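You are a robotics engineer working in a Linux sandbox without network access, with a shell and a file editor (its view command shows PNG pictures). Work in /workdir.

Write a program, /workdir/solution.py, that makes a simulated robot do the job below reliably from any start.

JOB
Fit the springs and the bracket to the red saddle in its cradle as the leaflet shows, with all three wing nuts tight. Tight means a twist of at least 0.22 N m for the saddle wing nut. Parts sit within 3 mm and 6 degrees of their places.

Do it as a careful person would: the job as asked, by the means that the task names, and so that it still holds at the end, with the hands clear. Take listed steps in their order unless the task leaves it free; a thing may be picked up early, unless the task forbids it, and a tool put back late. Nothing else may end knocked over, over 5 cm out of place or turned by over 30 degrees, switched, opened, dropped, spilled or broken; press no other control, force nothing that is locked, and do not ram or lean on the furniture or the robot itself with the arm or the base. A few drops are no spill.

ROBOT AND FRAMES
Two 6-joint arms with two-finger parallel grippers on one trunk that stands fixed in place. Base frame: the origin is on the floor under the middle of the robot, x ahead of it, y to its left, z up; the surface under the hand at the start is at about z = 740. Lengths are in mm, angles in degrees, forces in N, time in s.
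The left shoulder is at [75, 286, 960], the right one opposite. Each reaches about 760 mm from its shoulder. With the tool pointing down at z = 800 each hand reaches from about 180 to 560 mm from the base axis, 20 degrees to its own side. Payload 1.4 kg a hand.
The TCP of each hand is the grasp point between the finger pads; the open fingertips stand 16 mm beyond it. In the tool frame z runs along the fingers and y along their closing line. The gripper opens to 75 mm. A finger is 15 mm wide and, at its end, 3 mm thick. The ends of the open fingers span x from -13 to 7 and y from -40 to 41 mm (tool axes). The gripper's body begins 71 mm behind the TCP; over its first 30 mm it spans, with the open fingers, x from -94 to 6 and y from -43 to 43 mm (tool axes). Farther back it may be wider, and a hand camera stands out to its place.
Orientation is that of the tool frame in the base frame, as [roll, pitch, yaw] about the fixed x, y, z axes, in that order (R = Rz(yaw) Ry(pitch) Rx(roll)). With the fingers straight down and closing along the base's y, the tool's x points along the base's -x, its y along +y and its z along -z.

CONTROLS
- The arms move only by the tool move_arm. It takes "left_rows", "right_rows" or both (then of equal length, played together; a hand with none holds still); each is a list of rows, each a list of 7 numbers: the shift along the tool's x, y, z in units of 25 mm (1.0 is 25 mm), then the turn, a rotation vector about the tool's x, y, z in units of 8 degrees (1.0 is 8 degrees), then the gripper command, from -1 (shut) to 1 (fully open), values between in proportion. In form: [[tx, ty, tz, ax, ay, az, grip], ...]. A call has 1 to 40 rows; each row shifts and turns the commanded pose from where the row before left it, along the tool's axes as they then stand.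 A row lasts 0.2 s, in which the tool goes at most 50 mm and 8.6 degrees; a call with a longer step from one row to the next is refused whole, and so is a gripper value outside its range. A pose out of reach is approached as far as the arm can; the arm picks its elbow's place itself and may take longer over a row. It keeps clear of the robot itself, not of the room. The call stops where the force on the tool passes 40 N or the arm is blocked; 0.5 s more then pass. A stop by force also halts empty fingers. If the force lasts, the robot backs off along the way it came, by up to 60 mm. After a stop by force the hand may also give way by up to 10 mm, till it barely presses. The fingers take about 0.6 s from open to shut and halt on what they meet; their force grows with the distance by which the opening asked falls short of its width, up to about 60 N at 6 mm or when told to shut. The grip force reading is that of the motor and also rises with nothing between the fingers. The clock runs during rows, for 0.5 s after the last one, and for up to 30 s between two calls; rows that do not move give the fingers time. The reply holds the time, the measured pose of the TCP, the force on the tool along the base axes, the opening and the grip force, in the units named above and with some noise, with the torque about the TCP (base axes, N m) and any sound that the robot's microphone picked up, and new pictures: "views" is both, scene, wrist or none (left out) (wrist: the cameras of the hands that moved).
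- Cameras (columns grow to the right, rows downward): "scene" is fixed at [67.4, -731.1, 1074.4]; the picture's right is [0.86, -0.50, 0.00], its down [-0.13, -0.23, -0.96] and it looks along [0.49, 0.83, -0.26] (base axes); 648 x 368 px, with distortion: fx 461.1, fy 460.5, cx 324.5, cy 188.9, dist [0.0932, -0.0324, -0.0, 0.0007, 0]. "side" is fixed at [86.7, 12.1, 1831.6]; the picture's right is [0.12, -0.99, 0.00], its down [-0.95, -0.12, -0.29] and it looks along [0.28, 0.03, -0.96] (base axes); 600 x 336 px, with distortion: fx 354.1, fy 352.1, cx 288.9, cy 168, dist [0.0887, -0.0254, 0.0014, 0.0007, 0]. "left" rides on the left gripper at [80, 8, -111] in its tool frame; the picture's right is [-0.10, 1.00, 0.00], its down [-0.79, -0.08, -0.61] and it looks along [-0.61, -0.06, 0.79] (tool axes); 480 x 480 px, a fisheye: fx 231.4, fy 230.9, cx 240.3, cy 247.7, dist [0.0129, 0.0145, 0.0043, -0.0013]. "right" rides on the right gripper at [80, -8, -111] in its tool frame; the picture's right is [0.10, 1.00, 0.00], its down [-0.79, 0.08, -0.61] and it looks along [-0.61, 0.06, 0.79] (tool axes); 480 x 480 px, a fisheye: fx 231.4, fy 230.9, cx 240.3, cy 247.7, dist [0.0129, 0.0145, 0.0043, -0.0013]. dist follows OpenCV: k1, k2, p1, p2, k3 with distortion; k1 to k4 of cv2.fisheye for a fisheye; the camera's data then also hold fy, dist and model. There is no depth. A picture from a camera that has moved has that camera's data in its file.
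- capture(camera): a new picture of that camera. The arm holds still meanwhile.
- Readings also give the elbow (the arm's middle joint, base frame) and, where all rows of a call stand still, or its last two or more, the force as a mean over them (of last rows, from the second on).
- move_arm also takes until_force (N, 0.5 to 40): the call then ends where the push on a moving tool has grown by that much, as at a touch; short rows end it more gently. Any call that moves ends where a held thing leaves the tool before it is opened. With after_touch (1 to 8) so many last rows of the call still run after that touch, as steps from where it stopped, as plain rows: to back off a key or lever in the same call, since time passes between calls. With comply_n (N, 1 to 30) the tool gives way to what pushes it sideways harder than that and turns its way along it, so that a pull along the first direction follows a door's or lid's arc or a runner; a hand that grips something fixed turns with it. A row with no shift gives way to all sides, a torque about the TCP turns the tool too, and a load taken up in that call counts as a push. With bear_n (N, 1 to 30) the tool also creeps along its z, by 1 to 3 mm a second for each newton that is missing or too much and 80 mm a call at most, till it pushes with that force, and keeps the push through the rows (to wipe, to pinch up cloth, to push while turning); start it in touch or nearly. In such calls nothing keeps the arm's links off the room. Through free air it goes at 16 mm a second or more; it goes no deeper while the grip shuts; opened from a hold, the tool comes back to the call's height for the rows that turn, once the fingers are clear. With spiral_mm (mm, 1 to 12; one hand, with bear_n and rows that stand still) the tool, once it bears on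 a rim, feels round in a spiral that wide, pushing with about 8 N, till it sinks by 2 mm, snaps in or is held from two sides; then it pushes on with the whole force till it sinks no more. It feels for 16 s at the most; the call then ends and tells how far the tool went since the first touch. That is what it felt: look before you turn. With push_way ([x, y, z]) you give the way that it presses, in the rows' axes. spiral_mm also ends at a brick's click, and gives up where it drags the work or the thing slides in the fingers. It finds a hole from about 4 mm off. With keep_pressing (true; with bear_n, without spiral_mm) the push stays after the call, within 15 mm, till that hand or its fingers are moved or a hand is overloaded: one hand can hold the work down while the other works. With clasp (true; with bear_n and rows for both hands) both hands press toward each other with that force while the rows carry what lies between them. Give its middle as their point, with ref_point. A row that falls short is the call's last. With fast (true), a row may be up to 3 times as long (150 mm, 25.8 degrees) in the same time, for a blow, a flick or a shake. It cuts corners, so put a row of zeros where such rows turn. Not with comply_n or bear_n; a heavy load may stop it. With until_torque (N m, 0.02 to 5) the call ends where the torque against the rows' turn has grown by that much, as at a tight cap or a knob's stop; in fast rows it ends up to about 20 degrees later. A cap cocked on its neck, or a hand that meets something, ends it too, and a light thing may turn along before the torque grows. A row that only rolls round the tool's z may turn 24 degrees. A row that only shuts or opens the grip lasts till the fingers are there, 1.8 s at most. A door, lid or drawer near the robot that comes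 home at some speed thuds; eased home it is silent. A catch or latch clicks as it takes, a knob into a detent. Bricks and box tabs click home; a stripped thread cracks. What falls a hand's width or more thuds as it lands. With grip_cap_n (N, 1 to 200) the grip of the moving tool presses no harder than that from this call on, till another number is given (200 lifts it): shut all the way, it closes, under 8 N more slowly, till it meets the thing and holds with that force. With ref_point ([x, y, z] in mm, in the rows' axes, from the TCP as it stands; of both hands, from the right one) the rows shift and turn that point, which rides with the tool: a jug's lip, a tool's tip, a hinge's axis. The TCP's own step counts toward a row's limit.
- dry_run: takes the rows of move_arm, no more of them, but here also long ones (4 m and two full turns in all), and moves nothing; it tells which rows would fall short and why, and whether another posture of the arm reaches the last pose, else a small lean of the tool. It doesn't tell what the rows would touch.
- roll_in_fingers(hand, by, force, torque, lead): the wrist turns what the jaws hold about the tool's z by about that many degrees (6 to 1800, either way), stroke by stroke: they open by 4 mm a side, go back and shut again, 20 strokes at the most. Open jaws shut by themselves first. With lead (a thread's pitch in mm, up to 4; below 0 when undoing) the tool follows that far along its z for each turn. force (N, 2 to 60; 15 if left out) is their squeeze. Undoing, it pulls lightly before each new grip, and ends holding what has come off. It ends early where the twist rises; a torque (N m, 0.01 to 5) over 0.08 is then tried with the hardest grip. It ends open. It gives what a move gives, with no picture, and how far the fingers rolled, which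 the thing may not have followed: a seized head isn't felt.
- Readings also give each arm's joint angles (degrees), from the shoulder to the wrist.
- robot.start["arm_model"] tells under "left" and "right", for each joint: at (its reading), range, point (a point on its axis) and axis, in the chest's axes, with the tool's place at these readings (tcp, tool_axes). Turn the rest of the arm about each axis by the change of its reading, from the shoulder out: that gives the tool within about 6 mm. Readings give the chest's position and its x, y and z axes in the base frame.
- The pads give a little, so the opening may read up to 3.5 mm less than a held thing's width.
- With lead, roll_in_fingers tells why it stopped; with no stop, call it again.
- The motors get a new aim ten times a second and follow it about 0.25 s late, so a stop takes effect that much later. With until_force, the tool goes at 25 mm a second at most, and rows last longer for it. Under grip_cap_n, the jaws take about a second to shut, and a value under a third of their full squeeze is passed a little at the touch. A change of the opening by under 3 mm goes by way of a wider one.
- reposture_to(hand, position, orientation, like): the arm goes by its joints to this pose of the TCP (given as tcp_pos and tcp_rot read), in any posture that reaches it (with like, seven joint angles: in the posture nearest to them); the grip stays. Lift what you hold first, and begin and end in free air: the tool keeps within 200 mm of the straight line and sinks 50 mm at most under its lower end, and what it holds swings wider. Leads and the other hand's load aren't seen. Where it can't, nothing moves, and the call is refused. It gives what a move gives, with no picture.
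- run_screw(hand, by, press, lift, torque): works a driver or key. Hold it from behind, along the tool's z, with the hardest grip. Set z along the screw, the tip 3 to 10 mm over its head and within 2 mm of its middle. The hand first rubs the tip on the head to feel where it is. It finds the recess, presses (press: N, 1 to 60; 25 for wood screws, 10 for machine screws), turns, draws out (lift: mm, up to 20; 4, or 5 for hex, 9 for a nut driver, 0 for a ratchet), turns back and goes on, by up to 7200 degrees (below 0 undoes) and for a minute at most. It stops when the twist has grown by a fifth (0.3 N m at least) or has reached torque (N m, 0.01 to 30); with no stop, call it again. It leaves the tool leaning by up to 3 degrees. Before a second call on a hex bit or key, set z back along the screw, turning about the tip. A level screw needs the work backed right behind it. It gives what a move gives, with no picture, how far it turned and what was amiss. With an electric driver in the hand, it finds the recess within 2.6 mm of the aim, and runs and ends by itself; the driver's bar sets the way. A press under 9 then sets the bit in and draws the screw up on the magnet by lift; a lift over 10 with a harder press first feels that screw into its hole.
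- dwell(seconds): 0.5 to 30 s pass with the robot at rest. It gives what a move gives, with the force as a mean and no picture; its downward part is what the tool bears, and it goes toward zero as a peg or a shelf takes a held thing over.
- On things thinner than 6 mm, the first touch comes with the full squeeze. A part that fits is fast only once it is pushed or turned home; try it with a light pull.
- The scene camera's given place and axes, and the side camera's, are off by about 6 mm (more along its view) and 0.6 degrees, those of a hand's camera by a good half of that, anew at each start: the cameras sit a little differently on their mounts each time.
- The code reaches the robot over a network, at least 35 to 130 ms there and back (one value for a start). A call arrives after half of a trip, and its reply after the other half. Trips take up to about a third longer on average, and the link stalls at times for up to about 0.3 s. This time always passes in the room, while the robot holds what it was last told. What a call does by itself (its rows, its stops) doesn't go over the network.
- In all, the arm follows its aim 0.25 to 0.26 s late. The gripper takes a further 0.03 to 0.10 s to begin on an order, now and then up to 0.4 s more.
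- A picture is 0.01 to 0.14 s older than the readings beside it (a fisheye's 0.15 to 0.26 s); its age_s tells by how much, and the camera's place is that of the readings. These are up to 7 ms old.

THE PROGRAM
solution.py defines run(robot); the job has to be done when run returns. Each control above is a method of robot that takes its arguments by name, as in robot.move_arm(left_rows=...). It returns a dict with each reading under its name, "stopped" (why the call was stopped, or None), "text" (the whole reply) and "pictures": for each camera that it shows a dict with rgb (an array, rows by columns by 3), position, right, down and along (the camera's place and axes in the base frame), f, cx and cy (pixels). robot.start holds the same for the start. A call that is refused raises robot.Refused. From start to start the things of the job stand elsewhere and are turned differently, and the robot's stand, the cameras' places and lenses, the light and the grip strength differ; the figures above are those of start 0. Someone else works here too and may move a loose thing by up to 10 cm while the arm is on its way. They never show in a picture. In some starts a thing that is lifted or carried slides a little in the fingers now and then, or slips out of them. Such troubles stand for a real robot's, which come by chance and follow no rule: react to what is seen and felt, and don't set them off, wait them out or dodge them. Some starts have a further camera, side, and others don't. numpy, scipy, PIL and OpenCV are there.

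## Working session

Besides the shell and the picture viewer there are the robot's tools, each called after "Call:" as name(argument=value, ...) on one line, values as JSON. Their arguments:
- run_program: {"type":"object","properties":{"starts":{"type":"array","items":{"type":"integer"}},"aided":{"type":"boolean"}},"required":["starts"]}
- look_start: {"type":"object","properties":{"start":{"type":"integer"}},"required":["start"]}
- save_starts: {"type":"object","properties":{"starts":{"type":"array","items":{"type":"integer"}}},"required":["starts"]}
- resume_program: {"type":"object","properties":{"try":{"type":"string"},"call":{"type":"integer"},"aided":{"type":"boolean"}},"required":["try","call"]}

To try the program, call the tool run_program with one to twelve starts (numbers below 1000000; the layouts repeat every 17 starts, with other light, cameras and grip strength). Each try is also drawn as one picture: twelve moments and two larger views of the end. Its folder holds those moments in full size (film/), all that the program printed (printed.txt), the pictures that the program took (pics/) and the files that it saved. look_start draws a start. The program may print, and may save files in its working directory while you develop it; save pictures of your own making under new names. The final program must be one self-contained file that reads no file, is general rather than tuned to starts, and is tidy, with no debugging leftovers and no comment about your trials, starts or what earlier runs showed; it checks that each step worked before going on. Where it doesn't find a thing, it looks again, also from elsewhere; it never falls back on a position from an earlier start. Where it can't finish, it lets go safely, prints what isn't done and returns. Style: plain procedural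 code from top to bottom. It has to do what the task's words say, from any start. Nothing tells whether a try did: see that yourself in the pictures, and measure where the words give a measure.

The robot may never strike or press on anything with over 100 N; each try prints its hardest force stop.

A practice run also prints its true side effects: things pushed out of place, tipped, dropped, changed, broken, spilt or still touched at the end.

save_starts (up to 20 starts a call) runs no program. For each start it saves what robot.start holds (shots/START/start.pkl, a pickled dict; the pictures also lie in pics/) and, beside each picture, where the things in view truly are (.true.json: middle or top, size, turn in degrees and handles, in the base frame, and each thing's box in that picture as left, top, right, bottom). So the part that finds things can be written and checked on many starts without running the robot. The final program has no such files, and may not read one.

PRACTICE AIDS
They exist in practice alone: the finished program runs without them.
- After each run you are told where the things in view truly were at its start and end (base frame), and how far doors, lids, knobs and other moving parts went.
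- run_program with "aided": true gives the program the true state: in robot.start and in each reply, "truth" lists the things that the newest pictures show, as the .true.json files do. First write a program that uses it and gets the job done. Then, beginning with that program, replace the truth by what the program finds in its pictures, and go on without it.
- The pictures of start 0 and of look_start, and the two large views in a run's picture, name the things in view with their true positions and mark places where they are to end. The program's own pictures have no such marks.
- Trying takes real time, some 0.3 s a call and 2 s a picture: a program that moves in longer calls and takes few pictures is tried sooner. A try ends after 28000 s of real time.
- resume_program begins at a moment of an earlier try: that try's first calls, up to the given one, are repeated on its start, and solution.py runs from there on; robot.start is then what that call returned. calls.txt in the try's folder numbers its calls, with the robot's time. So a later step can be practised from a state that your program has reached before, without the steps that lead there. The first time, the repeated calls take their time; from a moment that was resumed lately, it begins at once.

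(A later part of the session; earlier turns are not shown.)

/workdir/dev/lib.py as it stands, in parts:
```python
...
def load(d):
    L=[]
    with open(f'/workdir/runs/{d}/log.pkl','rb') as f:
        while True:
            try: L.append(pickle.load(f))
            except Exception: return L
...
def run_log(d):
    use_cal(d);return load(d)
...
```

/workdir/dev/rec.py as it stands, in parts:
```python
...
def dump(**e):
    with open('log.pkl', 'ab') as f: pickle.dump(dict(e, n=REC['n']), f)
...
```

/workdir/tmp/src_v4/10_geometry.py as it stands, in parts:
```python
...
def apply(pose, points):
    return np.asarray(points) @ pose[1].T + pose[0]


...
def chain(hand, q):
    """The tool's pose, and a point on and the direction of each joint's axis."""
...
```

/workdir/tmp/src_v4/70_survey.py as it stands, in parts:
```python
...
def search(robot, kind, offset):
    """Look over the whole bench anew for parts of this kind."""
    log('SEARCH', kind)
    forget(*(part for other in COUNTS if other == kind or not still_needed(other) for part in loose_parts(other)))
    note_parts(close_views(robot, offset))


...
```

```bash
cd /workdir; cat src/50_motion.py src/60_plan.py
```

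```text
# ---------------------------------------------------------------- moving an arm
# "aim" is the commanded posture. A moving joint trails it by FRICTION degrees; a joint that is
# held back pushes with STIFFNESS N m for each further degree.

FRICTION = np.array([0.3, 0.55, 0.38, 0.33, 0.33, 0.33])
STIFFNESS = np.radians([80.0, 80, 80, 10, 10, 10])
PARKED = {"left": np.array([35.0, -10, 95, 75, 0, 0]), "right": np.array([-35.0, -10, 95, 75, 0, 0])}
STRETCHED_ELBOW = 45.0


def take_readings(reply):
    for hand in HANDS:
        axes = Rotation.from_euler("xyz", reply[hand + "_tcp_rot"], degrees=True).as_matrix()
        arms[hand].update(q=inverse(hand, (np.array(reply[hand + "_tcp_pos"]), axes)),
                          angles=list(reply[hand + "_joint angles"]), width=reply[hand + "_gripper_width"],
                          force=np.array(reply[hand + "_wrist_force"]), torque=np.array(reply[hand + "_wrist_torque"]))


def joints(hand):
    arm = arms[hand]
    return arm["q"] - arm["error"][12:18] * arm["slack"]


def tool_pose(hand, q=None):
    return true_tool(hand, joints(hand) if q is None else q, 0, arms[hand]["error"])


def rigid_postures(hand, poses):
    """The joint angles for a pose or a stack of them, if the joints didn't flex."""
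    error = arms[hand]["error"]
    stand = true_stand(hand, error)
    return inverse(hand, (local(stand, poses[0]), stand[1].T @ poses[1])) - error[:6]


def posture(hand, pose):
    """The joint angles that truly put the tool at this pose."""
    flex, q = arms[hand]["error"][6:12], rigid_postures(hand, pose)
    return q - flex * gravity_torque(hand, q - flex * gravity_torque(hand, q))


def joint_room(hand, poses):
    """How many degrees the joints are from their limits, for a pose or a stack of them."""
    q = rigid_postures(hand, poses)
    return np.minimum(q - JOINT_LOW, JOINT_HIGH - q).min(-1)


def set_aim(robot, hand, q):
    """Command this posture outright: rows are relative, so the aim drifts a little with each move."""
    arm = arms[hand]
    position, axes = forward(hand, np.clip(q, JOINT_LOW, JOINT_HIGH))
    arm.update(aim=q, moves=0)
    with suppress(robot.Refused):
        take_readings(robot.reposture_to(hand=hand, position=position.tolist(), like=arm["angles"],
                                         orientation=Rotation.from_matrix(axes).as_euler("xyz", degrees=True).tolist()))
        arm["aim"] = np.clip(q, JOINT_LOW, JOINT_HIGH)


def track_slack(arm, start, aims):
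    """Follow each motor through its backlash, on its way from start to where it is read now."""
    motors = [start]
    for aim in aims:
        motors.append(np.clip(motors[-1], aim - FRICTION / 2, aim + FRICTION / 2))
    steps = np.diff(motors, axis=0)
    shares = np.abs(steps) + 1e-6
    for step in steps + (arm["q"] - motors[-1]) * shares / shares.sum(0):
        arm["slack"] = np.clip(arm["slack"] + step / np.maximum(arm["error"][12:18], 0.02), -1, 1)


def play(robot, hand, path, opening=None, **options):
    """Command the postures of the path, one row each, with more rows where a step is too long."""
    arm = arms[hand]
    arm["opening"] = arm["opening"] if opening is None else opening
    grip = float(np.clip(2 * arm["opening"] / FULL_OPENING - 1, -1, 1))
    rows, aims, pose, todo = [], [arm["aim"]], forward(hand, arm["aim"]), list(path)
    while todo:
        following = forward(hand, todo[0])
        shift, turn = local(pose, following[0]), rotvec(pose[1].T @ following[1])
        pieces = int(max(np.linalg.norm(shift) / 49, np.linalg.norm(turn) / 8.5)) + 1
        if pieces > 1:
            todo[:1] = np.linspace(aims[-1], todo[0], pieces + 1)[1:]
            continue
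        rows.append([float(v) for v in (*shift / 25, *turn / 8, grip)])
        aims.append(todo.pop(0))
        pose = following
    for first in range(0, len(rows), 40):
        start = arm["q"]
        reply = robot.move_arm(**{hand + "_rows": rows[first:first + 40]}, **options)
        take_readings(reply)
        if reply["stopped"] or "out of reach" in reply["text"]:
            set_aim(robot, hand, arm["q"])
            return False
        track_slack(arm, start, aims[first + 1:first + 41])
        arm.update(aim=aims[min(first + 40, len(rows))], moves=arm["moves"] + 1)
    return True


def set_fingers(robot, hand, opening, **options):
    play(robot, hand, [arms[hand]["aim"]] * 2, opening, **options)
    return arms[hand]["width"]


def jacobian(hand, q, point=np.zeros(3)):
    """How far a point of the tool goes for one radian of each joint."""
    tool, points, axes = chain(hand, q)
    return np.cross(axes, apply(tool, point) - points)


def working_point(hand):
    """The point, in the tool's frame, at which the hand pushes: the held part's hole, or the fingertips."""
    held = arms[hand]["held"]
    return apply(held["hold"], hole_of(held["kind"])) if held else TIP * UP


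def leaning(hand, q, force):
    """How far the joints' aims have to lead for the hand to bear its load and push with this force."""
    torque, held = jacobian(hand, q, working_point(hand)) @ force, arms[hand]["held"]
    if held:
        torque += WEIGHTS.get(held["kind"], 0) * jacobian(hand, q, held["hold"][0])[:, 2]
    return arms[hand]["trim"] + torque / 1000 / STIFFNESS


def follow(robot, hand, poses, push=np.zeros(3), opening=None, **options):
    """Take the tool through the poses, one row each, with each joint's aim leading by its friction.
    push is the force for the tool to exert, throughout or at each pose."""
    trailing, path = joints(hand), []
    for pose, force in zip(poses, np.broadcast_to(push, (len(poses), 3))):
        q = posture(hand, pose)
        trailing = np.clip(trailing, q - 0.3, q + 0.3)
        path.append(q + FRICTION * np.tanh((q - trailing) / 0.12) + leaning(hand, q, force))
    return play(robot, hand, np.clip(path, JOINT_LOW - 2, JOINT_HIGH + 2), opening, **options)


def straight(start, goal, speed):
    """Poses along a straight line, slowing down toward its end."""
    shift, turn = goal[0] - start[0], rotvec(goal[1] @ start[1].T)
    count = int(max(np.linalg.norm(shift), 2 * np.linalg.norm(turn)) / (0.13 * speed)) + 2
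    return [(start[0] + t * shift, rot(t * turn) @ start[1]) for t in np.sin(np.linspace(0, np.pi / 2, count + 1)[1:])]


def glide(robot, hand, goal, speed=50.0, **options):
    return follow(robot, hand, straight(tool_pose(hand), goal, speed), **options)


def settle(robot, hand, goal, within=1.0):
    """Glide to a pose in free air, and trim the joints' aims by what they fall short."""
    arm, point = arms[hand], working_point(hand)
    for _ in range(4):
        glide(robot, hand, goal, 40)
        arm["trim"] = np.clip(arm["trim"] + 0.5 * (posture(hand, goal) - joints(hand)), -1, 1)
        if np.linalg.norm((apply(goal, point) - apply(tool_pose(hand), point))[:2]) < within:
            break


def relax(robot, hand, push=np.zeros(3), opening=None):
    """Stay in place, and push with no more than this force."""
    return play(robot, hand, [arms[hand]["q"] + leaning(hand, arms[hand]["q"], push)] * 2, opening)


def take_picture(robot, hand):
    arm = arms[hand]
    if arm["q"][2] < STRETCHED_ELBOW:
        take_readings(robot.dwell(seconds=1))
    shot = robot.capture(camera=hand)["pictures"][hand]
    return make_picture(hand, shot, arm["q"], arm["slack"], arm["width"])


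@cache
def tool_points(width):
    """Points on the ends of the fingers, and points on the rest of the hand and its camera."""
    heights, front, back, thick = np.array(FINGER_SECTIONS[::-1]).T

    def fingers(levels, spacing):
        return [(x, side * (width / 2 + y), z) for z in levels for side in (-1, 1)
                for rear in [np.interp(z, heights, back)] for y in (0, np.interp(z, heights, thick))
                for x in np.linspace(rear, np.interp(z, heights, front), int((6 - rear) / spacing) + 2)]

    body = [(x, y, z) for x in np.linspace(-94, 8, 6) for y in np.linspace(-50, 50, 6) for z in (-68, -100)]
    camera = [(80 + 19 * np.sin(a), y, -111 + 19 * np.cos(a)) for a in np.arange(-1.2, 3, 0.6) for y in (-18, 0, 18)]
    bar = [(x, y, -125) for x in (20, 40, 60) for y in (-15, 15)]
    return np.array(fingers((TIP, 12, 7, 1, -6, -14), 5)), np.array(fingers((-28, -44, -60), 18) + body + camera + bar)


def clearance(poses, width, load=None):
    """For a stack of tool poses: the least height of the fingers' ends and the load over the things
    on the bench, and that of the rest of the hand."""
    ends, rest = tool_points(width)
    gaps = []
    for points, heights in ((ends if load is None else np.vstack([ends, load]), "near"), (rest, "wide")):
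        places = poses[0][:, None] + points @ np.swapaxes(poses[1], 1, 2)
        gaps.append((places[..., 2] - height_at(places, bench[heights])).min(1))
    return gaps


def stack(poses):
    return np.array([pose[0] for pose in poses]), np.array([pose[1] for pose in poses])


def raised(hand, q, by):
    """The posture with the hand lifted from the shoulder by about so much."""
    points = chain(hand, q)[1]
    lift = np.degrees(by / np.linalg.norm(points[3] - points[1]))
    return np.clip(q + lift * np.array([0, -1, 0, 0.8, 0, 0]), JOINT_LOW, JOINT_HIGH)


def route(hand, goal, width):
    """The corners of the lowest path to the posture that stays well clear of the things on the bench."""
    start, held = arms[hand]["aim"], arms[hand]["held"]
    ends, rest = tool_points(width)
    points = np.vstack([ends[::3], rest] + ([apply(held["hold"], skin(held["kind"], 8))] if held else []))

    def gaps(a, b):
        path = np.linspace(a, b, int(np.abs(b - a).max() / 1.5) + 2)
        places = np.array([apply(tool_pose(hand, q), points) for q in path])
        return (places[..., 2] - height_at(places, bench["wide"])).min(1)

    lifts = (0, 25, 50, 80, 120, 170)
    ways_out = [[raised(hand, q, by) for by in lifts] for q in (start, goal)]
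    dips = [[min(gap.min() - min(gap[0] - 2, 12), 0) for gap in map(partial(gaps, ways[0]), ways)] for ways in ways_out]
    best = None
    for first, second in sorted(np.ndindex(len(lifts), len(lifts)), key=sum):
        corners = [start, ways_out[0][first], ways_out[1][second], goal]
        margin = min(12 + np.abs(goal - start).max(), 32)
        spare = min(gaps(*corners[1:3]).min() - margin, 0) + dips[0][first] + dips[1][second]
        if best is None or spare > best[0] + 1:
            best = spare, corners
        if spare >= 0:
            break
    return best[1]


def paced(hand, corners):
    """Rows that speed up and slow down smoothly from each corner to the next."""
    path = []
    for a, b in zip(corners, corners[1:]):
        length = max(np.abs(b - a).max() / 5.5, np.linalg.norm(forward(hand, b)[0] - forward(hand, a)[0]) / 35)
        length *= np.interp(min(a[2], b[2]), [JOINT_LOW[2], STRETCHED_ELBOW], [2.5, 1])
        if length > 0.01:
            steps = np.minimum(np.hanning(int(length) + 4)[1:-1], 0.6)
            path += list(a + np.outer(np.cumsum(steps) / steps.sum(), b - a))
    return path + [corners[-1]] * 2


def travel(robot, hand, goal, opening=None):
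    """Go to a posture through free air, after the other arm has made room. Returns whether it got there."""
    other = HANDS[hand == "left"]
    for _ in range(2):
        if np.abs(arms[other]["aim"] - PARKED[other]).max() > 3:
            play(robot, other, paced(other, route(other, PARKED[other], arms[other]["width"])))
    if arms[hand]["moves"] > 12:
        set_aim(robot, hand, arms[hand]["aim"])
    corners = route(hand, goal, max(arms[hand]["width"], opening or 0))
    return play(robot, hand, paced(hand, corners), opening)


# ---------------------------------------------------------------- planning grips and placings
# A hold is a part's pose in the frame of the tool.

# The band of each part that the fingers take, as (radius, z from, z to).
BANDS = {"pad": (16, 0, 7), "spring": (14, 18, 40), "spacer": (13, 21, 43), "cup": (15.5, 7, 10),
         "bracket": (11.2, 14, 38), "washer": (11, 0, 2), "nut": (8.5, 1, 11)}
# The height of each part's underside when it is fitted, and the tilt from which it falls back upright.
SEATS = {"pad": 758, "spring": 765, "spacer": 765, "cup": 798, "bracket": 808, "washer": 812, "nut": 814}
STEADY = {"pad": 40, "spring": 12, "spacer": 12, "cup": 20, "bracket": 4, "washer": 50, "nut": 26}
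# How far a part is tipped to catch its stud, and how far beside the stud its hole first lands.
TIPPING = {"pad": 24, "cup": 24, "washer": 22, "bracket": 15}
LANDING = {"pad": 6, "cup": 4.5, "washer": 5.5, "bracket": 6}
TILTS = np.arange(-55, 76, 2.5)
HOVER = 30.0
NOSE = 2
NUT_START, NUT_OPENING, PITCH = 70, 62, 1.25
RAKE = 55

failed_grips = []


def stud_top(stud):
    return apply(bench["saddle"], [*STUDS[stud], STUD_TOP])


def reach_to(hand, places):
    return np.linalg.norm((places - BASE[hand])[..., :2], axis=-1)


def heading_to(hand, place):
    return np.degrees(np.arctan2(*(place - BASE[hand])[1::-1]))


def nearest_hand(place):
    return min(HANDS, key=lambda hand: reach_to(hand, place))


def pinches(kind, closing):
    """The ways to pinch a part along about this line of its own frame: the line that the part
    offers, half its width there, and points midway between the places that the fingers meet."""
    radius, low, high = BANDS[kind]
    across, height = unit(closing * [1, 1, 0]), height_of(kind)
    band, wing = (np.outer(np.linspace(*span, 5), UP) for span in ((low, high), (13, 22)))
    found = [(across, radius, band)] if kind != "nut" or abs(across[0]) < 0.2 else []
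    if kind in ("spring", "spacer"):
        found.append((UP, height / 2, (radius - 2) * circle(8) + height / 2 * UP))
    if kind == "nut":
        found += [(np.eye(3)[0], WING[:, 0].max(), wing)]
        found += [(np.eye(3)[1], WING_THICKNESS / 2, wing[-1:] + [x, 0, 0]) for x in (-16, 16)]
    return [(line * np.sign(line @ closing), half, points) for line, half, points in found if abs(line @ closing) > 0.91]


def depth_in_fingers(poses, points):
    """For a stack of tool poses: how far inside the finger's face the best of the points lies."""
    x, _, z = np.moveaxis((points - poses[0][:, None]) @ poses[1], 2, 0)
    _, front, back, _ = FINGER_SECTIONS[0]
    return np.minimum(np.minimum(TIP - z, front - x), 0.77 * (x - back) + 0.64 * (TIP - z)).max(1)


def ease(hand, poses, rise):
    """A score of how easily the arm takes these poses and rises from them; below 0 it cannot."""
    room = np.minimum(joint_room(hand, poses), joint_room(hand, shifted(poses, rise * UP)))
    return np.minimum(room - 1, 0.5 + 0.1 * np.minimum(room, 32))


def comfort(hand, poses, opening, rise, overlap):
    """A score of each of a stack of tool poses: -inf if the arm can't take it, if the hand meets
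    something, or if the fingertips go deeper into something than by the overlap."""
    score = ease(hand, poses, rise)
    near = score > 0
    ends, rest = clearance((poses[0][near], poses[1][near]), opening)
    score[near] += np.where((ends > -overlap) & (rest > 3), 0.1 * np.minimum(rest, 20) + 0.1 * np.minimum(ends, 0), -np.inf)
    return np.where(near, score, -np.inf)


def fingers_at(place, yaw, tilts):
    """A stack of tool poses with the fingers closing level and their lowest point at the place."""
    axes = rot(yaw * UP) @ np.array([pointing(0, tilt) for tilt in tilts])
    tips = np.c_[5.6 * np.clip(tilts / 40, -1.15, 1), 0 * tilts, 0 * tilts + TIP]
    return place - (axes @ tips[..., None])[..., 0], axes


def times_failed(poses):
    """For a stack of tool poses: how often a grip much like it has failed."""
    return sum((np.linalg.norm(poses[0] - position, axis=1) < 25) & ((poses[1] * axes).sum((1, 2)) > 2.85)
               for position, axes in failed_grips)


def grips(part, hand):
    """The ways to take the part, best first, and of those that give the same hold only the best."""
    kind, pose, found = part["kind"], part["pose"], {}
    for yaw in np.arange(0, 360, 5.0) + yaw_of(pose):
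        ahead, closing, _ = rot(yaw * UP).T
        for line, half, points in pinches(kind, closing @ pose[1]):
            line, points = pose[1] @ line, apply(pose, points)
            centre, skew = points.mean(0), angle(line, closing)
            opening = round(2 * half + 14 + 0.4 * skew)
            aligned = turned(pose, rotvec(swing(line, closing)), centre)
            shallow = points[:, 2].max() - centre[2] - 5
            for way, offset in enumerate((-9 * UP, shallow * UP, 3 * ahead - 9 * UP, -3 * ahead - 9 * UP)):
                poses = fingers_at(centre + offset, yaw, TILTS)
                if joint_room(hand, poses).max() < 0:
                    continue
                ends, rest = clearance(poses, opening)
                lift = np.maximum(np.where(ends < 2, -ends, 0), 4 - rest)
                poses = shifted(poses, np.outer(lift, UP))
                depth = np.minimum(*(depth_in_fingers(poses, points + side * half * line) for side in (-1, 1)))
                easy = ease(hand, poses, HOVER + 5)
                score = (np.minimum(depth, 5.5) + easy + 0.1 * np.minimum(rest + lift, 20)
                         - 0.04 * np.abs(TILTS - 5) - 0.2 * skew - 0.5 * (way > 0) - 3 * (half < 3) - 2 * times_failed(poses))
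                for i in np.flatnonzero((depth > 1.2) & (easy > 0)):
                    tool = poses[0][i], poses[1][i]
                    hold = compose(invert(tool), aligned)
                    key = (*np.round(hold[0] / 3), *np.round(hold[1][:, 0 if kind == "bracket" else 2] * 30), half, i)
                    if key not in found or score[i] > found[key]["score"]:
                        found[key] = {"hand": hand, "tool": tool, "hold": hold, "opening": opening, "width": 2 * half,
                                      "press": (ends[i] + lift[i] < 0.1) * (3.5 if depth[i] < 3.5 else 1.5), "score": score[i]}
    return sorted(found.values(), key=lambda grip: -grip["score"])


def threading(kind, hold):
    """How a held part is tipped to catch a stud: its hole, its low side and the angle, in its own frame."""
    toward_wrist = local(hold, -TOOL) + 8 * hold[1][0]
    low = unit(np.cross(UP, hold[1][1]))
    low = unit(hole_of(kind)) if kind == "bracket" else low * np.sign(low @ toward_wrist)
    return hole_of(kind), low, TIPPING.get(kind, 0)


def tipped(pose, hole, low, by):
    return turned(pose, by * pose[1] @ np.cross(UP, low), apply(pose, hole))


def fitting(hand, kind, hold, opening, stud):
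    """The score of the best way to fit a part that is held so, and the part's pose on the stud's top."""
    if kind == "bracket":
        tops = stack([compose(bench["saddle"], (np.r_[POST, STUD_TOP], np.eye(3)))])
    else:
        tops = stack([(stud_top(stud), rot(yaw * UP)) for yaw in range(0, 360, 10)])
    top = np.zeros(3), np.eye(3)
    moves = [top, tipped(top, *threading(kind, hold)), shifted(top, (max(SEATS[kind], 765) - STUD_TOP) * UP)]
    if kind == "nut":
        moves = [(top[0], rot(-share * NUT_START * UP)) for share in (0, 0.5, 1)]
    score = np.inf
    for move in moves:
        tool = compose(move, invert(hold))
        score = np.minimum(score, comfort(hand, (tops[0] + tops[1] @ tool[0], tops[1] @ tool[1]), opening, 22, 7))
        if score.max() < 0:
            break
    best = score.argmax()
    return score[best] - 0.08 * angle(hold[1][:, 2], [-0.1, 0, -1]), (tops[0][best], tops[1][best])


def free_spots(kind, hand, stud):
    """(score, place) of some level, open places within this hand's reach that are handy for serving the stud."""
    grid = apply(bench["frame"], level_grid([TABLE_FRONT - 10, -500], [TABLE_BACK, 440], 0, 4.0))
    inland = local(bench["frame"], grid)[..., 0] > TABLE_FRONT + 55
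    grid[..., 2] = height_at(grid, bench["near"])
    size, score = 125 if kind == "bracket" else BANDS[kind][0] + 7, np.full(grid.shape[:2], -np.inf)
    for level in (TABLE_TOP, BOARD_TOP, CRADLE_TOP, PAN_TOP):
        flat, clear = (4 * cv2.distanceTransform(np.uint8(np.abs(grid[..., 2] - level) < step), cv2.DIST_L2, 5)
                       for step in (1, 13))
        room = 0.1 * np.minimum(flat - size, 14) + 0.05 * np.minimum(clear, 70) - 5 * (level == PAN_TOP)
        score = np.where(inland & (flat > size) & (clear > 24), room, score)
    server = hand if kind == "bracket" else nearest_hand(stud_top(stud))
    score -= np.interp(reach_to(server, grid), [200, 330, 470, 560, 610, 900], [6, 0, 0, 3, 10, 25])
    spots = []
    for reach in (360, 360, 360, 440, 440, 440, 540, 540):
        within_reach = np.where(np.abs(reach_to(hand, grid) - reach) < 100, score, -np.inf)
        best = np.unravel_index(within_reach.argmax(), score.shape)
        if np.isfinite(within_reach[best]):
            spots.append((score[best], grid[best]))
            score[np.linalg.norm(grid - grid[best], axis=2) < 30] = -np.inf
    return spots


def releases(kind, hold, opening):
    """(score, tilt of the tool, height of the part's middle) of the best ways to set a held part down."""
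    ups = np.array([pointing(0, tilt)[2] for tilt in TILTS])
    centre = apply(hold, height_of(kind) / 2 * UP)
    body, ends, rest = (((centre - points) @ ups.T).max(0) for points in (apply(hold, skin(kind, 5)), *tool_points(opening)))
    height = np.max([body, ends - 1, rest + 4], axis=0)
    tilt = angle(ups, hold[1][:, 2])
    tilt = np.minimum(tilt, 180 - tilt) if kind in TWO_WAY else tilt
    score = -np.where(tilt < STEADY[kind], 5 * tilt / STEADY[kind], 12 + 0.1 * tilt + 0.5 * body) - 0.7 * (height - body)
    score[height - body > 9] = -np.inf
    return [(score[i], TILTS[i], height[i]) for i in np.argsort(-score)[:2] if np.isfinite(score[i])]


def setting_down(hand, kind, hold, opening, release, spots):
    """The score of the best of the spots for this release, and the tool's pose there."""
    score, tilt, height = release
    axes = np.tile([pointing(yaw, tilt) for yaw in range(0, 360, 15)], (len(spots), 1, 1))
    merit, places = (np.repeat(values, 24, axis=0) for values in zip(*spots))
    poses = places + height * UP - axes @ apply(hold, height_of(kind) / 2 * UP), axes
    merit = merit + comfort(hand, poses, opening, HOVER + 15, 2)
    if kind == "bracket":
        merit -= angle(axes @ hold[1][:, 0], bench["saddle"][1][:, 0]) / 20
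    return score + merit.max(), (poses[0][merit.argmax()], axes[merit.argmax()])


def staging(kind, ways, stud):
    """Of these grips, the best for standing the part up within easy reach: (score, grip, tool's pose)."""
    spots = {hand: free_spots(kind, hand, stud) for hand in {grip["hand"] for grip in ways}}
    pairs = [(grip, release) for grip in ways if spots[grip["hand"]]
             for release in releases(kind, grip["hold"], grip["opening"])]
    best = -np.inf, None, None
    for grip, release in sorted(pairs, key=lambda pair: -pair[0]["score"] - pair[1][0])[:150]:
        if grip["score"] + release[0] + 9.7 > best[0]:
            score, pose = setting_down(grip["hand"], kind, grip["hold"], grip["opening"], release, spots[grip["hand"]])
            best = max(best, (score + grip["score"], grip, pose), key=lambda plan: plan[0])
    return best


def stands_level(part):
    feet = apply(part["pose"], min(BANDS[part["kind"]][0], 13) * circle(12))
    return tilt_of(part) < 1 and np.abs(height_at(feet) - feet[:, 2]).max() < 2


def plan_for(part, stud, detour):
    """(score, grip, whether the part can go straight on the stud); no grip if the fingers can't take it.
    detour is the cost of setting the part down on the way."""
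    kind = part["kind"]
    map_obstacles(part["pose"][0])
    ways = sorted((grip for hand in HANDS for grip in grips(part, hand)), key=lambda grip: -grip["score"])
    score, grip, _ = staging(kind, ways, stud)
    best = score - detour, grip, False
    map_obstacles(stud_top(stud))
    for grip in ways if stands_level(part) else ():
        if grip["score"] + 5.7 > best[0] and grip["width"] == 2 * BANDS[kind][0] and angle(grip["tool"][1][:, 2], -UP) < 41:
            score = grip["score"] + fitting(grip["hand"], kind, grip["hold"], grip["opening"], stud)[0]
            best = max(best, (score, grip, True), key=lambda plan: plan[0])
    map_obstacles()
    return best


def raking(part):
    """(hand, tool's pose, direction) for dragging a part with the shut fingertips over its top, or None."""
    map_obstacles(part["pose"][0])
    hand, centre, body = nearest_hand(middle(part)), middle(part), apply(part["pose"], skin(part["kind"], 6))
    choices = np.array(list(product(range(-60, 61, 10), range(10, 76, 5), range(-105, 106, 15), range(0, 22, 3))))
    heading, beyond = rot(heading_to(hand, centre) * UP), choices[:, 3:]
    axes = heading @ np.array([pointing(*choice[:3]) for choice in choices])
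    ahead = unit(axes[:, :, 2] * [1, 1, 0])
    tips = centre * [1, 1, 0] + beyond * ahead
    behind = (tips * ahead).sum(1, keepdims=True) - ahead @ body.T
    slope = -axes[:, 2:, 2] / np.linalg.norm(axes[:, :2, 2], axis=1, keepdims=True)
    tips[:, 2] = np.where(behind > -2, body[:, 2] - slope * np.maximum(behind, 0), body[:, 2].min()).max(1) + 3
    poses = tips - TIP * axes[:, :, 2], axes
    score = np.min([comfort(hand, shifted(poses, -drag * ahead - 3 * UP), 0, HOVER, 6) for drag in (0, RAKE / 2, RAKE)], 0)
    hook = np.minimum(body[:, 2].max() + 3 - tips[:, 2], 8)
    best = (score + hook + 0.2 * beyond[:, 0] - 0.02 * np.abs(choices[:, 0]) - times_failed(poses)).argmax()
    map_obstacles()
    return (hand, (poses[0][best], axes[best]), -ahead[best]) if np.isfinite(score[best]) else None


def over_nut(place, yaw, tilt):
    """The tool's pose with the fingers round a nut whose underside is at the place."""
    positions, axes = fingers_at(place + 3 * UP, yaw, np.array([tilt]))
    return positions[0], axes[0]


def wrenching(stud):
    """(hand, tilt, least yaw, greatest yaw) with which the nut on this stud is turned in the longest strokes."""
    place, best = stud_top(stud), (-np.inf,)
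    map_obstacles(place)
    for hand, tilt in product(HANDS, range(10, 56, 5)):
        yaws = heading_to(hand, place) + np.arange(-180, 181, 5)
        poses = stack([over_nut(np.r_[place[:2], SEATS["nut"]], yaw, tilt) for yaw in yaws])
        score = comfort(hand, poses, NUT_OPENING, HOVER + 8, 3)
        for stroke in (90, 180):
            worst = np.lib.stride_tricks.sliding_window_view(score, stroke // 5 + 1).min(1)
            least = yaws[worst.argmax()]
            best = max(best, (worst.max() + stroke / 60 - 0.03 * abs(tilt - 15), hand, tilt, least, least + stroke))
    map_obstacles()
    return best[1:] if np.isfinite(best[0]) else None
```

```bash
cd /workdir; cat src/10_geometry.py src/30_bench.py; cat dev/lib.py | head -60
```

```text
from contextlib import suppress
from functools import cache, partial
from itertools import product

import cv2
import numpy as np
from scipy.linalg import block_diag
from scipy.spatial.transform import Rotation

HANDS = ("left", "right")
UP = np.array([0.0, 0.0, 1.0])


# ---------------------------------------------------------------- geometry
# A pose is a pair (position, rotation matrix). Lengths are in mm, angles in degrees.

def unit(v):
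    return v / (np.linalg.norm(v, axis=-1, keepdims=True) + 1e-12)


def rot(vector):
    return cv2.Rodrigues(np.radians(np.array(vector, float)))[0]


def rotvec(matrix):
    return Rotation.from_matrix(matrix).as_rotvec(degrees=True)


def angle(a, b):
    return np.degrees(np.arccos(np.clip(unit(a) @ unit(b), -1, 1)))


def swing(a, b):
    """The shortest rotation that takes direction a to direction b."""
    return rot(unit(np.cross(a, b) + [1e-9, 0, 0]) * angle(a, b))


def compose(a, b):
    return a[0] + a[1] @ b[0], a[1] @ b[1]


def invert(pose):
    return -pose[1].T @ pose[0], pose[1].T


def apply(pose, points):
    return np.asarray(points) @ pose[1].T + pose[0]


def local(pose, points):
    return (np.asarray(points) - pose[0]) @ pose[1]


def shifted(pose, by):
    return pose[0] + by, pose[1]


def turned(pose, vector, about):
    turn = rot(vector)
    return about + turn @ (pose[0] - about), turn @ pose[1]


def yaw_of(pose):
    return np.degrees(np.arctan2(pose[1][1, 0], pose[1][0, 0]))


@cache
def pointing(yaw, tilt, roll=0):
    """Tool axes: fingers down, leaning by tilt toward the heading yaw, then rolled."""
    return rot([0, 0, yaw]) @ rot([0, 180 - tilt, 0]) @ rot([0, 0, roll])


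# ---------------------------------------------------------------- kinematics
# Joints: base turn, shoulder, elbow, wrist pitch, wrist side, roll.

BASE = {"left": np.array([60.0, 300.0, 960.0]), "right": np.array([60.0, -300.0, 960.0])}
SHOULDER, UPPER_ARM, FOREARM, ELBOW_BEND, WRIST = 20.0, 264.0, 252.24, 13.761, 74.0
TOOL = np.array([44.0, 0.0, 166.3])
JOINT_LOW = np.array([-58.0, -45.0, 19.0, -87.0, -86.0, -117.0])
JOINT_HIGH = np.array([58.0, 116.0, 172.0, 87.0, 86.0, 117.0])
LINK_WEIGHT = np.array([12.8, 8.8, 4.5, 3.4, 6.9])


def chain(hand, q):
    """The tool's pose, and a point on and the direction of each joint's axis."""
    plane = rot([0, 0, q[0]])
    pitch = np.radians([q[1], q[1] + q[2] - ELBOW_BEND, q[1] + q[2] + q[3]])
    links = np.outer(np.sin(pitch), plane[:, 0]) + np.outer(np.cos(pitch), UP)
    points = np.cumsum([BASE[hand], SHOULDER * plane[:, 0], UPPER_ARM * links[0],
                        FOREARM * links[1], WRIST * links[2], np.zeros(3)], axis=0)
    wrist = plane @ rot([0, q[1] + q[2] + q[3], 0])
    tool = wrist @ rot([q[4], 0, 0]) @ rot([0, 0, q[5]])
    axes = np.array([UP, plane[:, 1], plane[:, 1], plane[:, 1], wrist[:, 0], tool[:, 2]])
    return (points[5] + tool @ TOOL, tool), points, axes


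def forward(hand, q):
    return chain(hand, q)[0]


def inverse(hand, pose):
    """Joint angles for one pose or a stack of them; out of reach, the elbow leaves its range."""
    position, tool = pose
    w = position - tool @ TOOL - BASE[hand]
    turn = np.arctan2(w[..., 1], w[..., 0])
    cos, sin = np.cos(turn)[..., None], np.sin(turn)[..., None]
    out = cos * tool[..., 0, :] + sin * tool[..., 1, :]
    side = cos * tool[..., 1, :] - sin * tool[..., 0, :]
    pitch = np.arctan2(out[..., 2], tool[..., 2, 2]) % (2 * np.pi)
    u = np.hypot(w[..., 0], w[..., 1]) - SHOULDER - WRIST * np.sin(pitch)
    v = w[..., 2] - WRIST * np.cos(pitch)
    stretch = (u * u + v * v - UPPER_ARM ** 2 - FOREARM ** 2) / (2 * UPPER_ARM * FOREARM)
    bend = np.arccos(np.clip(stretch, -1, 1))
    shoulder = np.arctan2(u, v) - np.arctan2(FOREARM * np.sin(bend), UPPER_ARM + FOREARM * np.cos(bend))
    elbow = bend + np.radians(ELBOW_BEND)
    return np.degrees(np.stack([turn, shoulder, elbow - np.maximum(stretch - 1, 0), pitch - shoulder - elbow,
                                -np.arcsin(np.clip(side[..., 2], -1, 1)),
                                np.arctan2(side[..., 0], side[..., 1])], axis=-1))


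def gravity_torque(hand, q):
    """The torque (N m) that the arm's weight puts on each joint."""
    (_, tool), points, axes = chain(hand, q)
    centres = np.vstack([(points[1:5] + points[2:6]) / 2, points[5] + tool @ [5, 0, 70]])
    borne = np.triu(np.ones((6, 5)), -1) * LINK_WEIGHT
    lever = borne @ centres - borne.sum(1)[:, None] * points
    return (lever[:, 0] * axes[:, 1] - lever[:, 1] * axes[:, 0]) / 1000


# ---------------------------------------------------------------- the saddle and the bench round it
# The saddle's frame lies on the floor under its middle, with the nose toward -y.

TABLE_TOP, BOARD_TOP, CRADLE_TOP, PAN_TOP, RIM_TOP, STUD_TOP = 740.0, 749.0, 752.0, 758.0, 769.0, 822.0
TABLE_FRONT, TABLE_BACK, WALL = -191.0, 318.0, 340.0
SADDLE_CIRCLES = [(60.1, 94.6), (-117.3, 40.1)]
STUDS = np.array([[58.0, 61.5], [-58.0, 61.5], [0.0, -123.5]])
PEGS = [(0, -162)] + [(side * x, y) for x, y in ((45, -130), (103, 59), (43, 152)) for side in (-1, 1)]
# Blocks as (x from, x to, y from, y to, top): the cradle, the parts board and its three ridges.
BLOCKS = [(-111, 111, -178, 178, CRADLE_TOP), (-147, 171, -405, -214, BOARD_TOP)] + [
    (-64, -34, y - 4, y + 4, 757.0) for y in (-373.5, -309.5, -245.5)]
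# Room left to the neighbouring jobs, and the leaflets, which lean back from LEAFLET_FOOT.
NEIGHBOURS = [(-45, 5, -549, -499, 815), (-15, 130, -770, -620, 900), (-80, 100, -900, -790, 800),
              (-152, -38, 438, 750, 805), (0, 170, 458, 545, 950), (-35, 450, 600, 750, 1020)]
LEAFLETS, LEAFLET_FOOT = [(-211, 211), (-900, -481)], 128.0
# The front edge and the top of the plate that the arms stand on, in the robot's frame.
PLINTH_FRONT, PLINTH_TOP = 143.0, 895.0
MAP_LOW, MAP_HIGH = np.array([-480.0, -900.0]), np.array([450.0, 750.0])

bench = {}


def saddle_rim(count=90):
    """Points round the saddle's rim, and their outward directions."""
    (rear, big), (nose, small) = SADDLE_CIRCLES
    lean = np.arcsin((big - small) / (rear - nose))
    back, front = np.linspace(-lean, np.pi + lean, count // 2), np.linspace(np.pi + lean, 2 * np.pi - lean, count // 6)
    share = np.linspace(0, 1, count // 6 + 2)[1:-1]
    turn = np.r_[back, 0 * share + back[-1], front, 0 * share + front[-1]]
    blend = np.r_[0 * back, share, 0 * front + 1, 1 - share]
    outward = np.c_[np.cos(turn), np.sin(turn), 0 * turn]
    centres = np.c_[0 * blend, rear + blend * (nose - rear), 0 * blend + RIM_TOP]
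    return centres + outward * (big + blend * (small - big))[:, None], outward


def saddle_outline(eye):
    points, outward = saddle_rim()
    far = (unit(points - eye) * outward).sum(1) > -0.05
    return [(points[far], np.cross(UP, outward[far]), outward[far], "red")]


def map_bench():
    """Height maps of the fixed things, 1 mm a cell, in the saddle's frame: as they are, and a little shrunk."""
    x, y, heights = np.moveaxis(np.float32(level_grid(MAP_LOW, MAP_HIGH, TABLE_TOP)), 2, 0)
    heights = np.ascontiguousarray(heights)
    heights[(x < TABLE_FRONT) | (x > TABLE_BACK)] = 0
    heights[x > WALL] = 1100
    heights[x + bench["frame"][0][0] < PLINTH_FRONT] = PLINTH_TOP
    for x0, x1, y0, y1, top in BLOCKS + NEIGHBOURS:
        heights[(x >= x0) & (x <= x1) & (y >= y0) & (y <= y1)] = top
    for y0, y1 in LEAFLETS:
        sheet = (x >= LEAFLET_FOOT) & (y >= y0) & (y <= y1)
        heights[sheet] = np.minimum(TABLE_TOP + 4 + 1.72 * (x[sheet] - LEAFLET_FOOT), 1010)
    rim = np.int32(saddle_rim()[0][:, :2] - MAP_LOW + 0.5)[:, ::-1]
    cv2.fillConvexPoly(heights, rim, PAN_TOP)
    cv2.polylines(heights, [rim], True, RIM_TOP, 4)
    for x, y in np.int32(np.array(PEGS) - MAP_LOW):
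        cv2.circle(heights, (y, x), 7, RIM_TOP + 1, -1)
    bench.update(heights=heights, ground=cv2.erode(np.maximum(heights, TABLE_TOP), np.ones((5, 5))))


def height_at(points, heights=None):
    cells = np.clip(local(bench["frame"], points)[..., :2], MAP_LOW, MAP_HIGH - 1) - MAP_LOW + 0.5
    return (bench["heights"] if heights is None else heights)[cells[..., 0].astype(int), cells[..., 1].astype(int)]


def place_shape(polygon, votes, grid, least):
    """The pose on the floor at which the votes are highest within the polygon and lowest round it."""
    step, pose = grid[1, 0, 0] - grid[0, 0, 0], None
    for yaw in range(0, 360, 4):
        shape = np.zeros((81, 81), np.float32)
        cv2.fillPoly(shape, [np.int32((polygon @ rot(yaw * UP)[:2, :2].T)[:, ::-1] / step + 40.5)], 1)
        border = cv2.dilate(shape, np.ones((11, 11))) - shape
        score = cv2.filter2D(np.float32(votes), -1, (shape / shape.sum() - border / border.sum()) / 2)
        if score.max() > least:
            least, pose = score.max(), (grid.reshape(-1, 3)[score.argmax()] * [1, 1, 0], rot(yaw * UP))
    return pose


def find_saddle(pictures):
    """The saddle's rough pose: where its shape best covers the red in the pictures, or None."""
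    grid = level_grid([0, -700], [900, 800], RIM_TOP - 8, 5.0)
    votes, seen = 0.0, 0.2
    for picture in pictures:
        pixels = project(picture, grid)
        red, green, blue = np.moveaxis(colours(picture, pixels) + 0.02, 2, 0)
        weight = sample(picture["open"], pixels, cv2.INTER_NEAREST) * unit(grid - picture["camera"][0])[..., 2] ** 2
        votes = votes + 10 * weight * np.where((red > 1.4 * green) & (red * blue > 1.35 * green ** 2), 1, -1)
        seen = seen + 10 * weight
    return place_shape(saddle_rim()[0][:, :2], votes / seen, grid, 0.4)


import pickle,glob,time,sys,json,os
for _f in sorted(glob.glob('/workdir/src/*.py')): exec(compile(open(_f).read(),_f,'exec'))
np.set_printoptions(suppress=True, precision=2, linewidth=200)
def rd(r,h): return np.array(r[h+'_tcp_pos'],float),Rotation.from_euler('xyz',r[h+'_tcp_rot'],degrees=True).as_matrix()
def old_pics(s,cal=True,run='004'):
    L=pickle.load(open(f'/workdir/runs/{run}_start{s}/log.pkl','rb'));P=[];T={}
    for h in HANDS: arms[h]['error']=pickle.load(open(f'/workdir/tmp/cal{s}.pkl','rb'))[h] if cal else USUAL_ERROR.copy()
    for e in L:
        h=e['hand'];q=inverse(h,rd(e['read'],h));P.append(make_picture(h,e['pic'],q,np.tanh((inverse(h,e['cmd'])-q)/.1),e['read'][h+'_gripper_width']))
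        for t in e['truth']:
            if not any(k[0]==t['name'] and np.abs(np.array(k[1])-t['centre']).max()<4 for k in T): T[(t['name'],tuple(t['centre']))]=t
    return P,list(T.values())
def grid_img(ims,cols):
    ims=list(ims)
    while len(ims)%cols: ims.append(ims[0]*0)
    return np.vstack([np.hstack(ims[i:i+cols]) for i in range(0,len(ims),cols)])
def zoom(p,X,size,n=600):
    e=p['camera'][0];d=unit(np.array(X,float)-e);r=unit(np.cross(d,UP));dn=np.cross(d,r)
    u=np.linspace(-size/2,size/2,n);g=X+u[None,:,None]*r+u[:,None,None]*dn
    return np.ascontiguousarray(sample(p['rgb'],project(p,g),cv2.INTER_LANCZOS4)[...,::-1])
def ortho(P,low,high,z,step=1.0,power=4):
    g=level_grid(low,high,z,step);acc=0;ws=1e-30
    for p in P:
        px=project(p,g);d=g-p['camera'][0];r=np.linalg.norm(d,axis=-1)
        w=sample(cv2.erode(p['open'],np.ones((9,9))),px,cv2.INTER_NEAREST)*((-d[...,2]/r)/(r/200))**power
        acc=acc+sample(p['rgb'],px,cv2.INTER_CUBIC)*w[...,None];ws=ws+w
    return np.ascontiguousarray(np.uint8(acc/ws[...,None])[...,::-1])
def layout(s):
    T=[]
    for f in sorted(glob.glob(f'/workdir/shots/{s%17}/pics/*.true.json')):
        for t in json.load(open(f))['things']:
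            if not any(k['name']==t['name'] and np.abs(np.array(k['centre'])-t['centre']).max()<4 for k in T): T.append(t)
    return T
def load(d):
    L=[]
    with open(f'/workdir/runs/{d}/log.pkl','rb') as f:
        while True:
            try: L.append(pickle.load(f))
            except Exception: return L
def pics_of(L,lo=0,hi=10**9):
    P=[]
    for e in L:
        if e['kind']=='pic' and lo<=e['n']<=hi:
            p=make_picture(e['hand'],e['shot'],e['q'],e['slack'] if 'slack' in e else np.tanh(e['lag']/.1),e['width']);p['truth']=e['truth'];p['n']=e['n'];P.append(p)
    return P
def use_cal(d):
    f=f'/workdir/tmp/good_{d}.pkl'
    if d[:3]>'013': c=[e for e in load(d) if e['kind']=='cal'][0]
    else:
        if not os.path.exists(f): good_pics(d)
        c=pickle.load(open(f,'rb'))
    bench.update(frame=c['frame'],saddle=c['saddle'],rest=c['saddle']);map_bench()
    for h in HANDS: arms[h]['error']=c['error'][h]
    return c
def run_log(d):
    use_cal(d);return load(d)
def good_pics(d):
    f=f'/workdir/tmp/good_{d}.pkl'
    if d[:3]=='004': P=old_pics(int(d[9:]),False)[0][::1]
    else:
```

```bash
cd /workdir; export OMP_NUM_THREADS=1 OPENBLAS_NUM_THREADS=1; cat > tmp/d1.py <<'E'
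import sys; sys.path.insert(0,'dev')
from lib import *
import re,collections
D=[]
for r in ('016_start248','016_start241','016_start239'):
    L=run_log(r); d=[e for e in L if e.get('kind')=='dry']; print(r,len(d),d[0]['hand']); D+=d
c=collections.Counter(re.sub(r'-?\d+(\.\d+)?','N',e['text'])[:300] for e in D)
for k,v in c.most_common(12): print(v,repr(k))
n=0
for e in D:
    if 'body' in e['text']:
        print(e['text'][:900]); print(); n+=1
        if n>3: break
E
python tmp/d1.py
```

```text
Traceback (most recent call last):
  File "/workdir/tmp/d1.py", line 6, in <module>
    L=run_log(r); d=[e for e in L if e.get('kind')=='dry']; print(r,len(d),d[0]['hand']); D+=d
  File "/workdir/dev/lib.py", line 56, in run_log
    use_cal(d);return load(d)
    ~~~~~~~^^^
  File "/workdir/dev/lib.py", line 48, in use_cal
    if d[:3]>'013': c=[e for e in load(d) if e['kind']=='cal'][0]
                      ~~~~~~~~~~~~~~~~~~~~~~~~~~~~~~~~~~~~~~~~^^^
IndexError: list index out of range
```

```bash
cd /workdir; export OMP_NUM_THREADS=1 OPENBLAS_NUM_THREADS=1; sed -i 's/L=run_log(r)/L=load(r)/' tmp/d1.py; python tmp/d1.py
```

```text
016_start248 1201 right
016_start241 990 right
016_start239 1249 right
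2463 'every row is in reach'
80 "right hand would fall short: row N, N, N (row N: the arm would meet the robot's body; short by N mm and N degrees; no clear posture reaches the last pose from here; it does with the tool turned by [N, N, N] degrees about the base axes)"
72 "right hand would fall short: row N, N (row N: the arm would meet the robot's body; short by N mm and N degrees; no clear posture reaches the last pose from here; it does with the tool turned by [N, N, N] degrees about the base axes)"
55 "right hand would fall short: row N (row N: the arm would meet the robot's body; short by N mm and N degrees; no clear posture reaches the last pose from here; it does with the tool turned by [N, N, N] degrees about the base axes)"
44 "right hand would fall short: row N, N, N, N, N, N, N, N (row N: the arm would meet the robot's body; short by N mm and N degrees; no clear posture reaches the last pose from here)"
44 "right hand would fall short: row N, N, N, N (row N: the arm would meet the robot's body; short by N mm and N degrees; no clear posture reaches the last pose from here; it does with the tool turned by [N, N, N] degrees about the base axes)"
43 "right hand would fall short: row N, N, N, N, N, N (row N: the arm would meet the robot's body; short by N mm and N degrees; no clear posture reaches the last pose from here; it does with the tool turned by [N, N, N] degrees about the base axes)"
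42 "right hand would fall short: row N, N, N, N, N, N, N, N, N (row N: the arm would meet the robot's body; short by N mm and N degrees; no clear posture reaches the last pose from here)"
38 "right hand would fall short: row N, N, N, N, N, N, N, N, N, N, N, N, N (row N: the arm would meet the robot's body; short by N mm and N degrees; no clear posture reaches the last pose from here)"
37 "right hand would fall short: row N, N, N, N, N (row N: the arm would meet the robot's body; short by N mm and N degrees; no clear posture reaches the last pose from here)"
34 "right hand would fall short: row N, N, N, N, N, N, N, N, N, N, N, N, N, N (row N: the arm would meet the robot's body; short by N mm and N degrees; no clear posture reaches the last pose from here)"
34 "right hand would fall short: row N, N, N, N, N, N, N, N, N, N, N (row N: the arm would meet the robot's body; short by N mm and N degrees; no clear posture reaches the last pose from here)"
right hand would fall short: row 39 (row 39: the arm would meet the robot's body; short by 3.0 mm and 1.0 degrees; no clear posture reaches the last pose from here)

right hand would fall short: row 33, 34, 35, 36, 37, 38, 39, 40 (row 33: the arm would meet the robot's body; short by 4.0 mm and 5.0 degrees; no clear posture reaches the last pose from here)

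right hand would fall short: row 39, 40 (row 39: the arm would meet the robot's body; short by 3.0 mm and 2.0 degrees; no clear posture reaches the last pose from here; it does with the tool turned by [-12.0, 7.0, -5.0] degrees about the base axes)

right hand would fall short: row 38, 39, 40 (row 38: the arm would meet the robot's body; short by 4.0 mm and 0.0 degrees; no clear posture reaches the last pose from here)
```

```bash
cd /workdir; export OMP_NUM_THREADS=1 OPENBLAS_NUM_THREADS=1; sed -n 60,200p dev/lib.py | grep -n "def scatter" -A14; cat > tmp/d2.py <<'E'
import sys; sys.path.insert(0,'dev')
from lib import *
import re,collections
D=[]
for r in ('016_start248','016_start241','016_start239'):
    L=load(r); d=[e for e in L if e.get('kind')=='dry']; print(r,len(d),d[0]['Q'][-1]); D+=d
why=collections.Counter()
OK=[];B=[]
for e in D:
    m=re.search(r'\(row (\d+): ([^;]*);',e['text'])
    if not m: OK+=list(e['Q'][4::3])+[e['Q'][-1]]; continue
    why[re.sub(r'\d+','N',m[2])]+=1;k=int(m[1])-1
    OK+=list(e['Q'][:k][::-1][::3])
    if 'body' in m[2]: B.append((e['Q'][k-1],e['Q'][k],k))
print(why,len(OK),len(B))
pickle.dump((np.array(OK),B),open('tmp/dry.pkl','wb'))
print(np.bincount([b[2] for b in B]))
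for a,b,k in B[:25]:
    (p,R),pts,_=chain('right',b);print(k,b.round(),p.round(),'cam',apply((p,R),[80,-8,-111]).round(),'wr',pts[4].round(),pts[3].round())
E
python tmp/d2.py
```

```text
19:def scatter(sets,xl,yl,n=300,title=''):
20-    im=np.full((n,n,3),255,np.uint8);px=lambda x,y:(int((x-xl[0])/(xl[1]-xl[0])*n),int(n-(y-yl[0])/(yl[1]-yl[0])*n))
21-    st=lambda l:min((1e-1,.2,.5,1,2,5,10,20,50,100),key=lambda s:abs((l[1]-l[0])/s-6))
22-    for g in np.arange(np.ceil(xl[0]/st(xl))*st(xl),xl[1],st(xl)): cv2.line(im,px(g,yl[0]),px(g,yl[1]),(210,)*3);cv2.putText(im,'%g'%round(g,2),(px(g,0)[0],n-2),0,.3,(0,0,0))
23-    for g in np.arange(np.ceil(yl[0]/st(yl))*st(yl),yl[1],st(yl)): cv2.line(im,px(xl[0],g),px(xl[1],g),(210,)*3);cv2.putText(im,'%g'%round(g,2),(0,px(0,g)[1]),0,.3,(0,0,0))
24-    for i,(x,y) in enumerate(sets):
25-        for a,b in zip(x,y): cv2.circle(im,px(np.clip(a,*xl),np.clip(b,*yl)),1,[(255,0,0),(0,150,0),(0,0,255),(200,0,200),(0,160,200),(0,0,0)][i%6],-1)
26-    cv2.putText(im,title,(30,12),0,.45,(0,0,0));im[0]=im[:,0]=0
27-    return im
28-DBG=[]
29-_refine,_identify=refine,identify
30-def refine(*a):
31-    r=_refine(*a);DBG.append((DBG_PLACE[0],r));return r
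32-DBG_PLACE=[None]
33-def identify(place,*a):
016_start248 1201 [ -3.34   9.71 142.14  30.78   8.61 -17.54]
016_start241 990 [-53.11  -7.8  159.69  35.77 -13.51  51.92]
016_start239 1249 [-17.82 -13.73 118.33  69.65  -5.48  28.9 ]
Counter({"the arm would meet the robot's body": 977}) 42544 977
[  0   0   0   0   0   1   0   0   0   0   0   1   0   1   3   1   8   3   4   9   9  20  14  14  34  20  47  47  37  90  45  49  89  38  72  38  39 116  70  58]
38 [-31.  11. 143.  50. -31. -63.] [ 184. -313.  817.] cam [ 120. -416.  880.] wr [ 231. -402.  957.] [ 258. -418. 1024.]
32 [-48.  13. 155.  14. -35.  79.] [ 274. -341.  804.] cam [ 262. -327.  940.] wr [ 186. -438.  916.] [ 188. -440.  990.]
38 [ 19.  30. 159.   0.  33. -78.] [ 228. -376.  750.] cam [ 242. -379.  886.] wr [ 213. -248.  864.] [ 224. -244.  937.]
37 [ 14.  13. 144.  37. -12.  -7.] [ 179. -238.  796.] cam [ 139. -290.  916.] wr [ 265. -248.  944.] [ 282. -244. 1016.]
29 [ -8.  15. 148.   6.  35.   9.] [ 265. -421.  781.] cam [ 179. -341.  852.] wr [ 291. -334.  928.] [ 276. -332. 1000.]
38 [  5.   0. 138.  57. -16. -14.] [ 182. -252.  864.] cam [ 141. -313.  980.] wr [ 269. -280. 1010.] [ 289. -279. 1082.]
32 [ 46.  17. 132.  44.   9. -11.] [ 209. -193.  813.] cam [ 179. -233.  941.] wr [ 239. -113.  963.] [ 250. -101. 1035.]
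35 [ 40.  15. 123.  62.  -6.  38.] [ 171. -145.  865.] cam [ 132. -139.  996.] wr [ 267. -124. 1006.] [ 286. -108. 1076.]
38 [ 26.  17. 147.  30.  13. 102.] [ 213. -220.  752.] cam [ 196. -115.  838.] wr [ 245. -211.  920.] [ 261. -204.  992.]
26 [-41.  19. 134.  47.  -0.  53.] [ 208. -382.  802.] cam [ 235. -328.  925.] wr [ 245. -461.  950.] [ 264. -477. 1020.]
37 [-29.  15. 148.  16.   8.  25.] [ 218. -392.  756.] cam [ 171. -318.  861.] wr [ 253. -406.  924.] [ 252. -405.  998.]
39 [-11.  12. 158.  12.  -5.  91.] [ 236. -272.  752.] cam [ 246. -203.  870.] wr [ 230. -331.  913.] [ 232. -332.  987.]
24 [-15.  20. 144.  35. -43. -30.] [ 213. -241.  802.] cam [ 140. -335.  870.] wr [ 266. -356.  919.] [ 289. -362.  989.]
32 [ 20.  59. 114.  68.  21.  68.] [ 175. -280.  757.] cam [ 186. -163.  827.] wr [ 315. -207.  825.] [ 376. -184.  861.]
33 [ 10.  21. 152.  21.  28. -67.] [ 215. -387.  777.] cam [ 227. -401.  913.] wr [ 242. -267.  897.] [ 260. -264.  969.]
29 [-17.   4. 160.  13. -35. -77.] [ 231. -292.  767.] cam [ 181. -411.  813.] wr [ 217. -349.  929.] [ 215. -349. 1003.]
16 [  2.  28. 142.   9.  32.   2.] [ 269. -378.  745.] cam [ 184. -327.  841.] wr [ 306. -289.  888.] [ 305. -290.  962.]
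37 [ 19. -10. 153.  37. -14. 100.] [ 202. -164.  836.] cam [ 190. -114.  963.] wr [ 222. -244.  987.] [ 222. -244. 1061.]
31 [  2.   6. 156.  25.   4. -87.] [ 216. -348.  775.] cam [ 236. -420.  890.] wr [ 234. -293.  937.] [ 242. -292. 1011.]
27 [  2.   2. 149.  36.  -6.  58.] [ 205. -240.  807.] cam [ 169. -190.  929.] wr [ 251. -292.  964.] [ 260. -292. 1038.]
37 [-17. -36. 137.  64.   6.  -2.] [ 185. -359.  945.] cam [  84. -327. 1032.] wr [ 190. -339. 1116.] [ 171. -333. 1187.]
28 [ 35. -19. 142.  54.   3. -14.] [ 186. -236.  882.] cam [ 132. -299.  991.] wr [ 205. -200. 1050.] [ 203. -202. 1123.]
32 [-20. -25. 151.  51. -11.  50.] [ 200. -282.  872.] cam [ 151. -228.  989.] wr [ 196. -349. 1031.] [ 192. -348. 1105.]
28 [ 47.  14. 151.   8.   9. -57.] [ 250. -190.  761.] cam [ 254. -263.  876.] wr [ 208. -143.  921.] [ 202. -150.  994.]
34 [ 41.  17. 141.  27.   0. -65.] [ 241. -196.  770.] cam [ 278. -264.  883.] wr [ 240. -144.  934.] [ 245. -140. 1008.]
```

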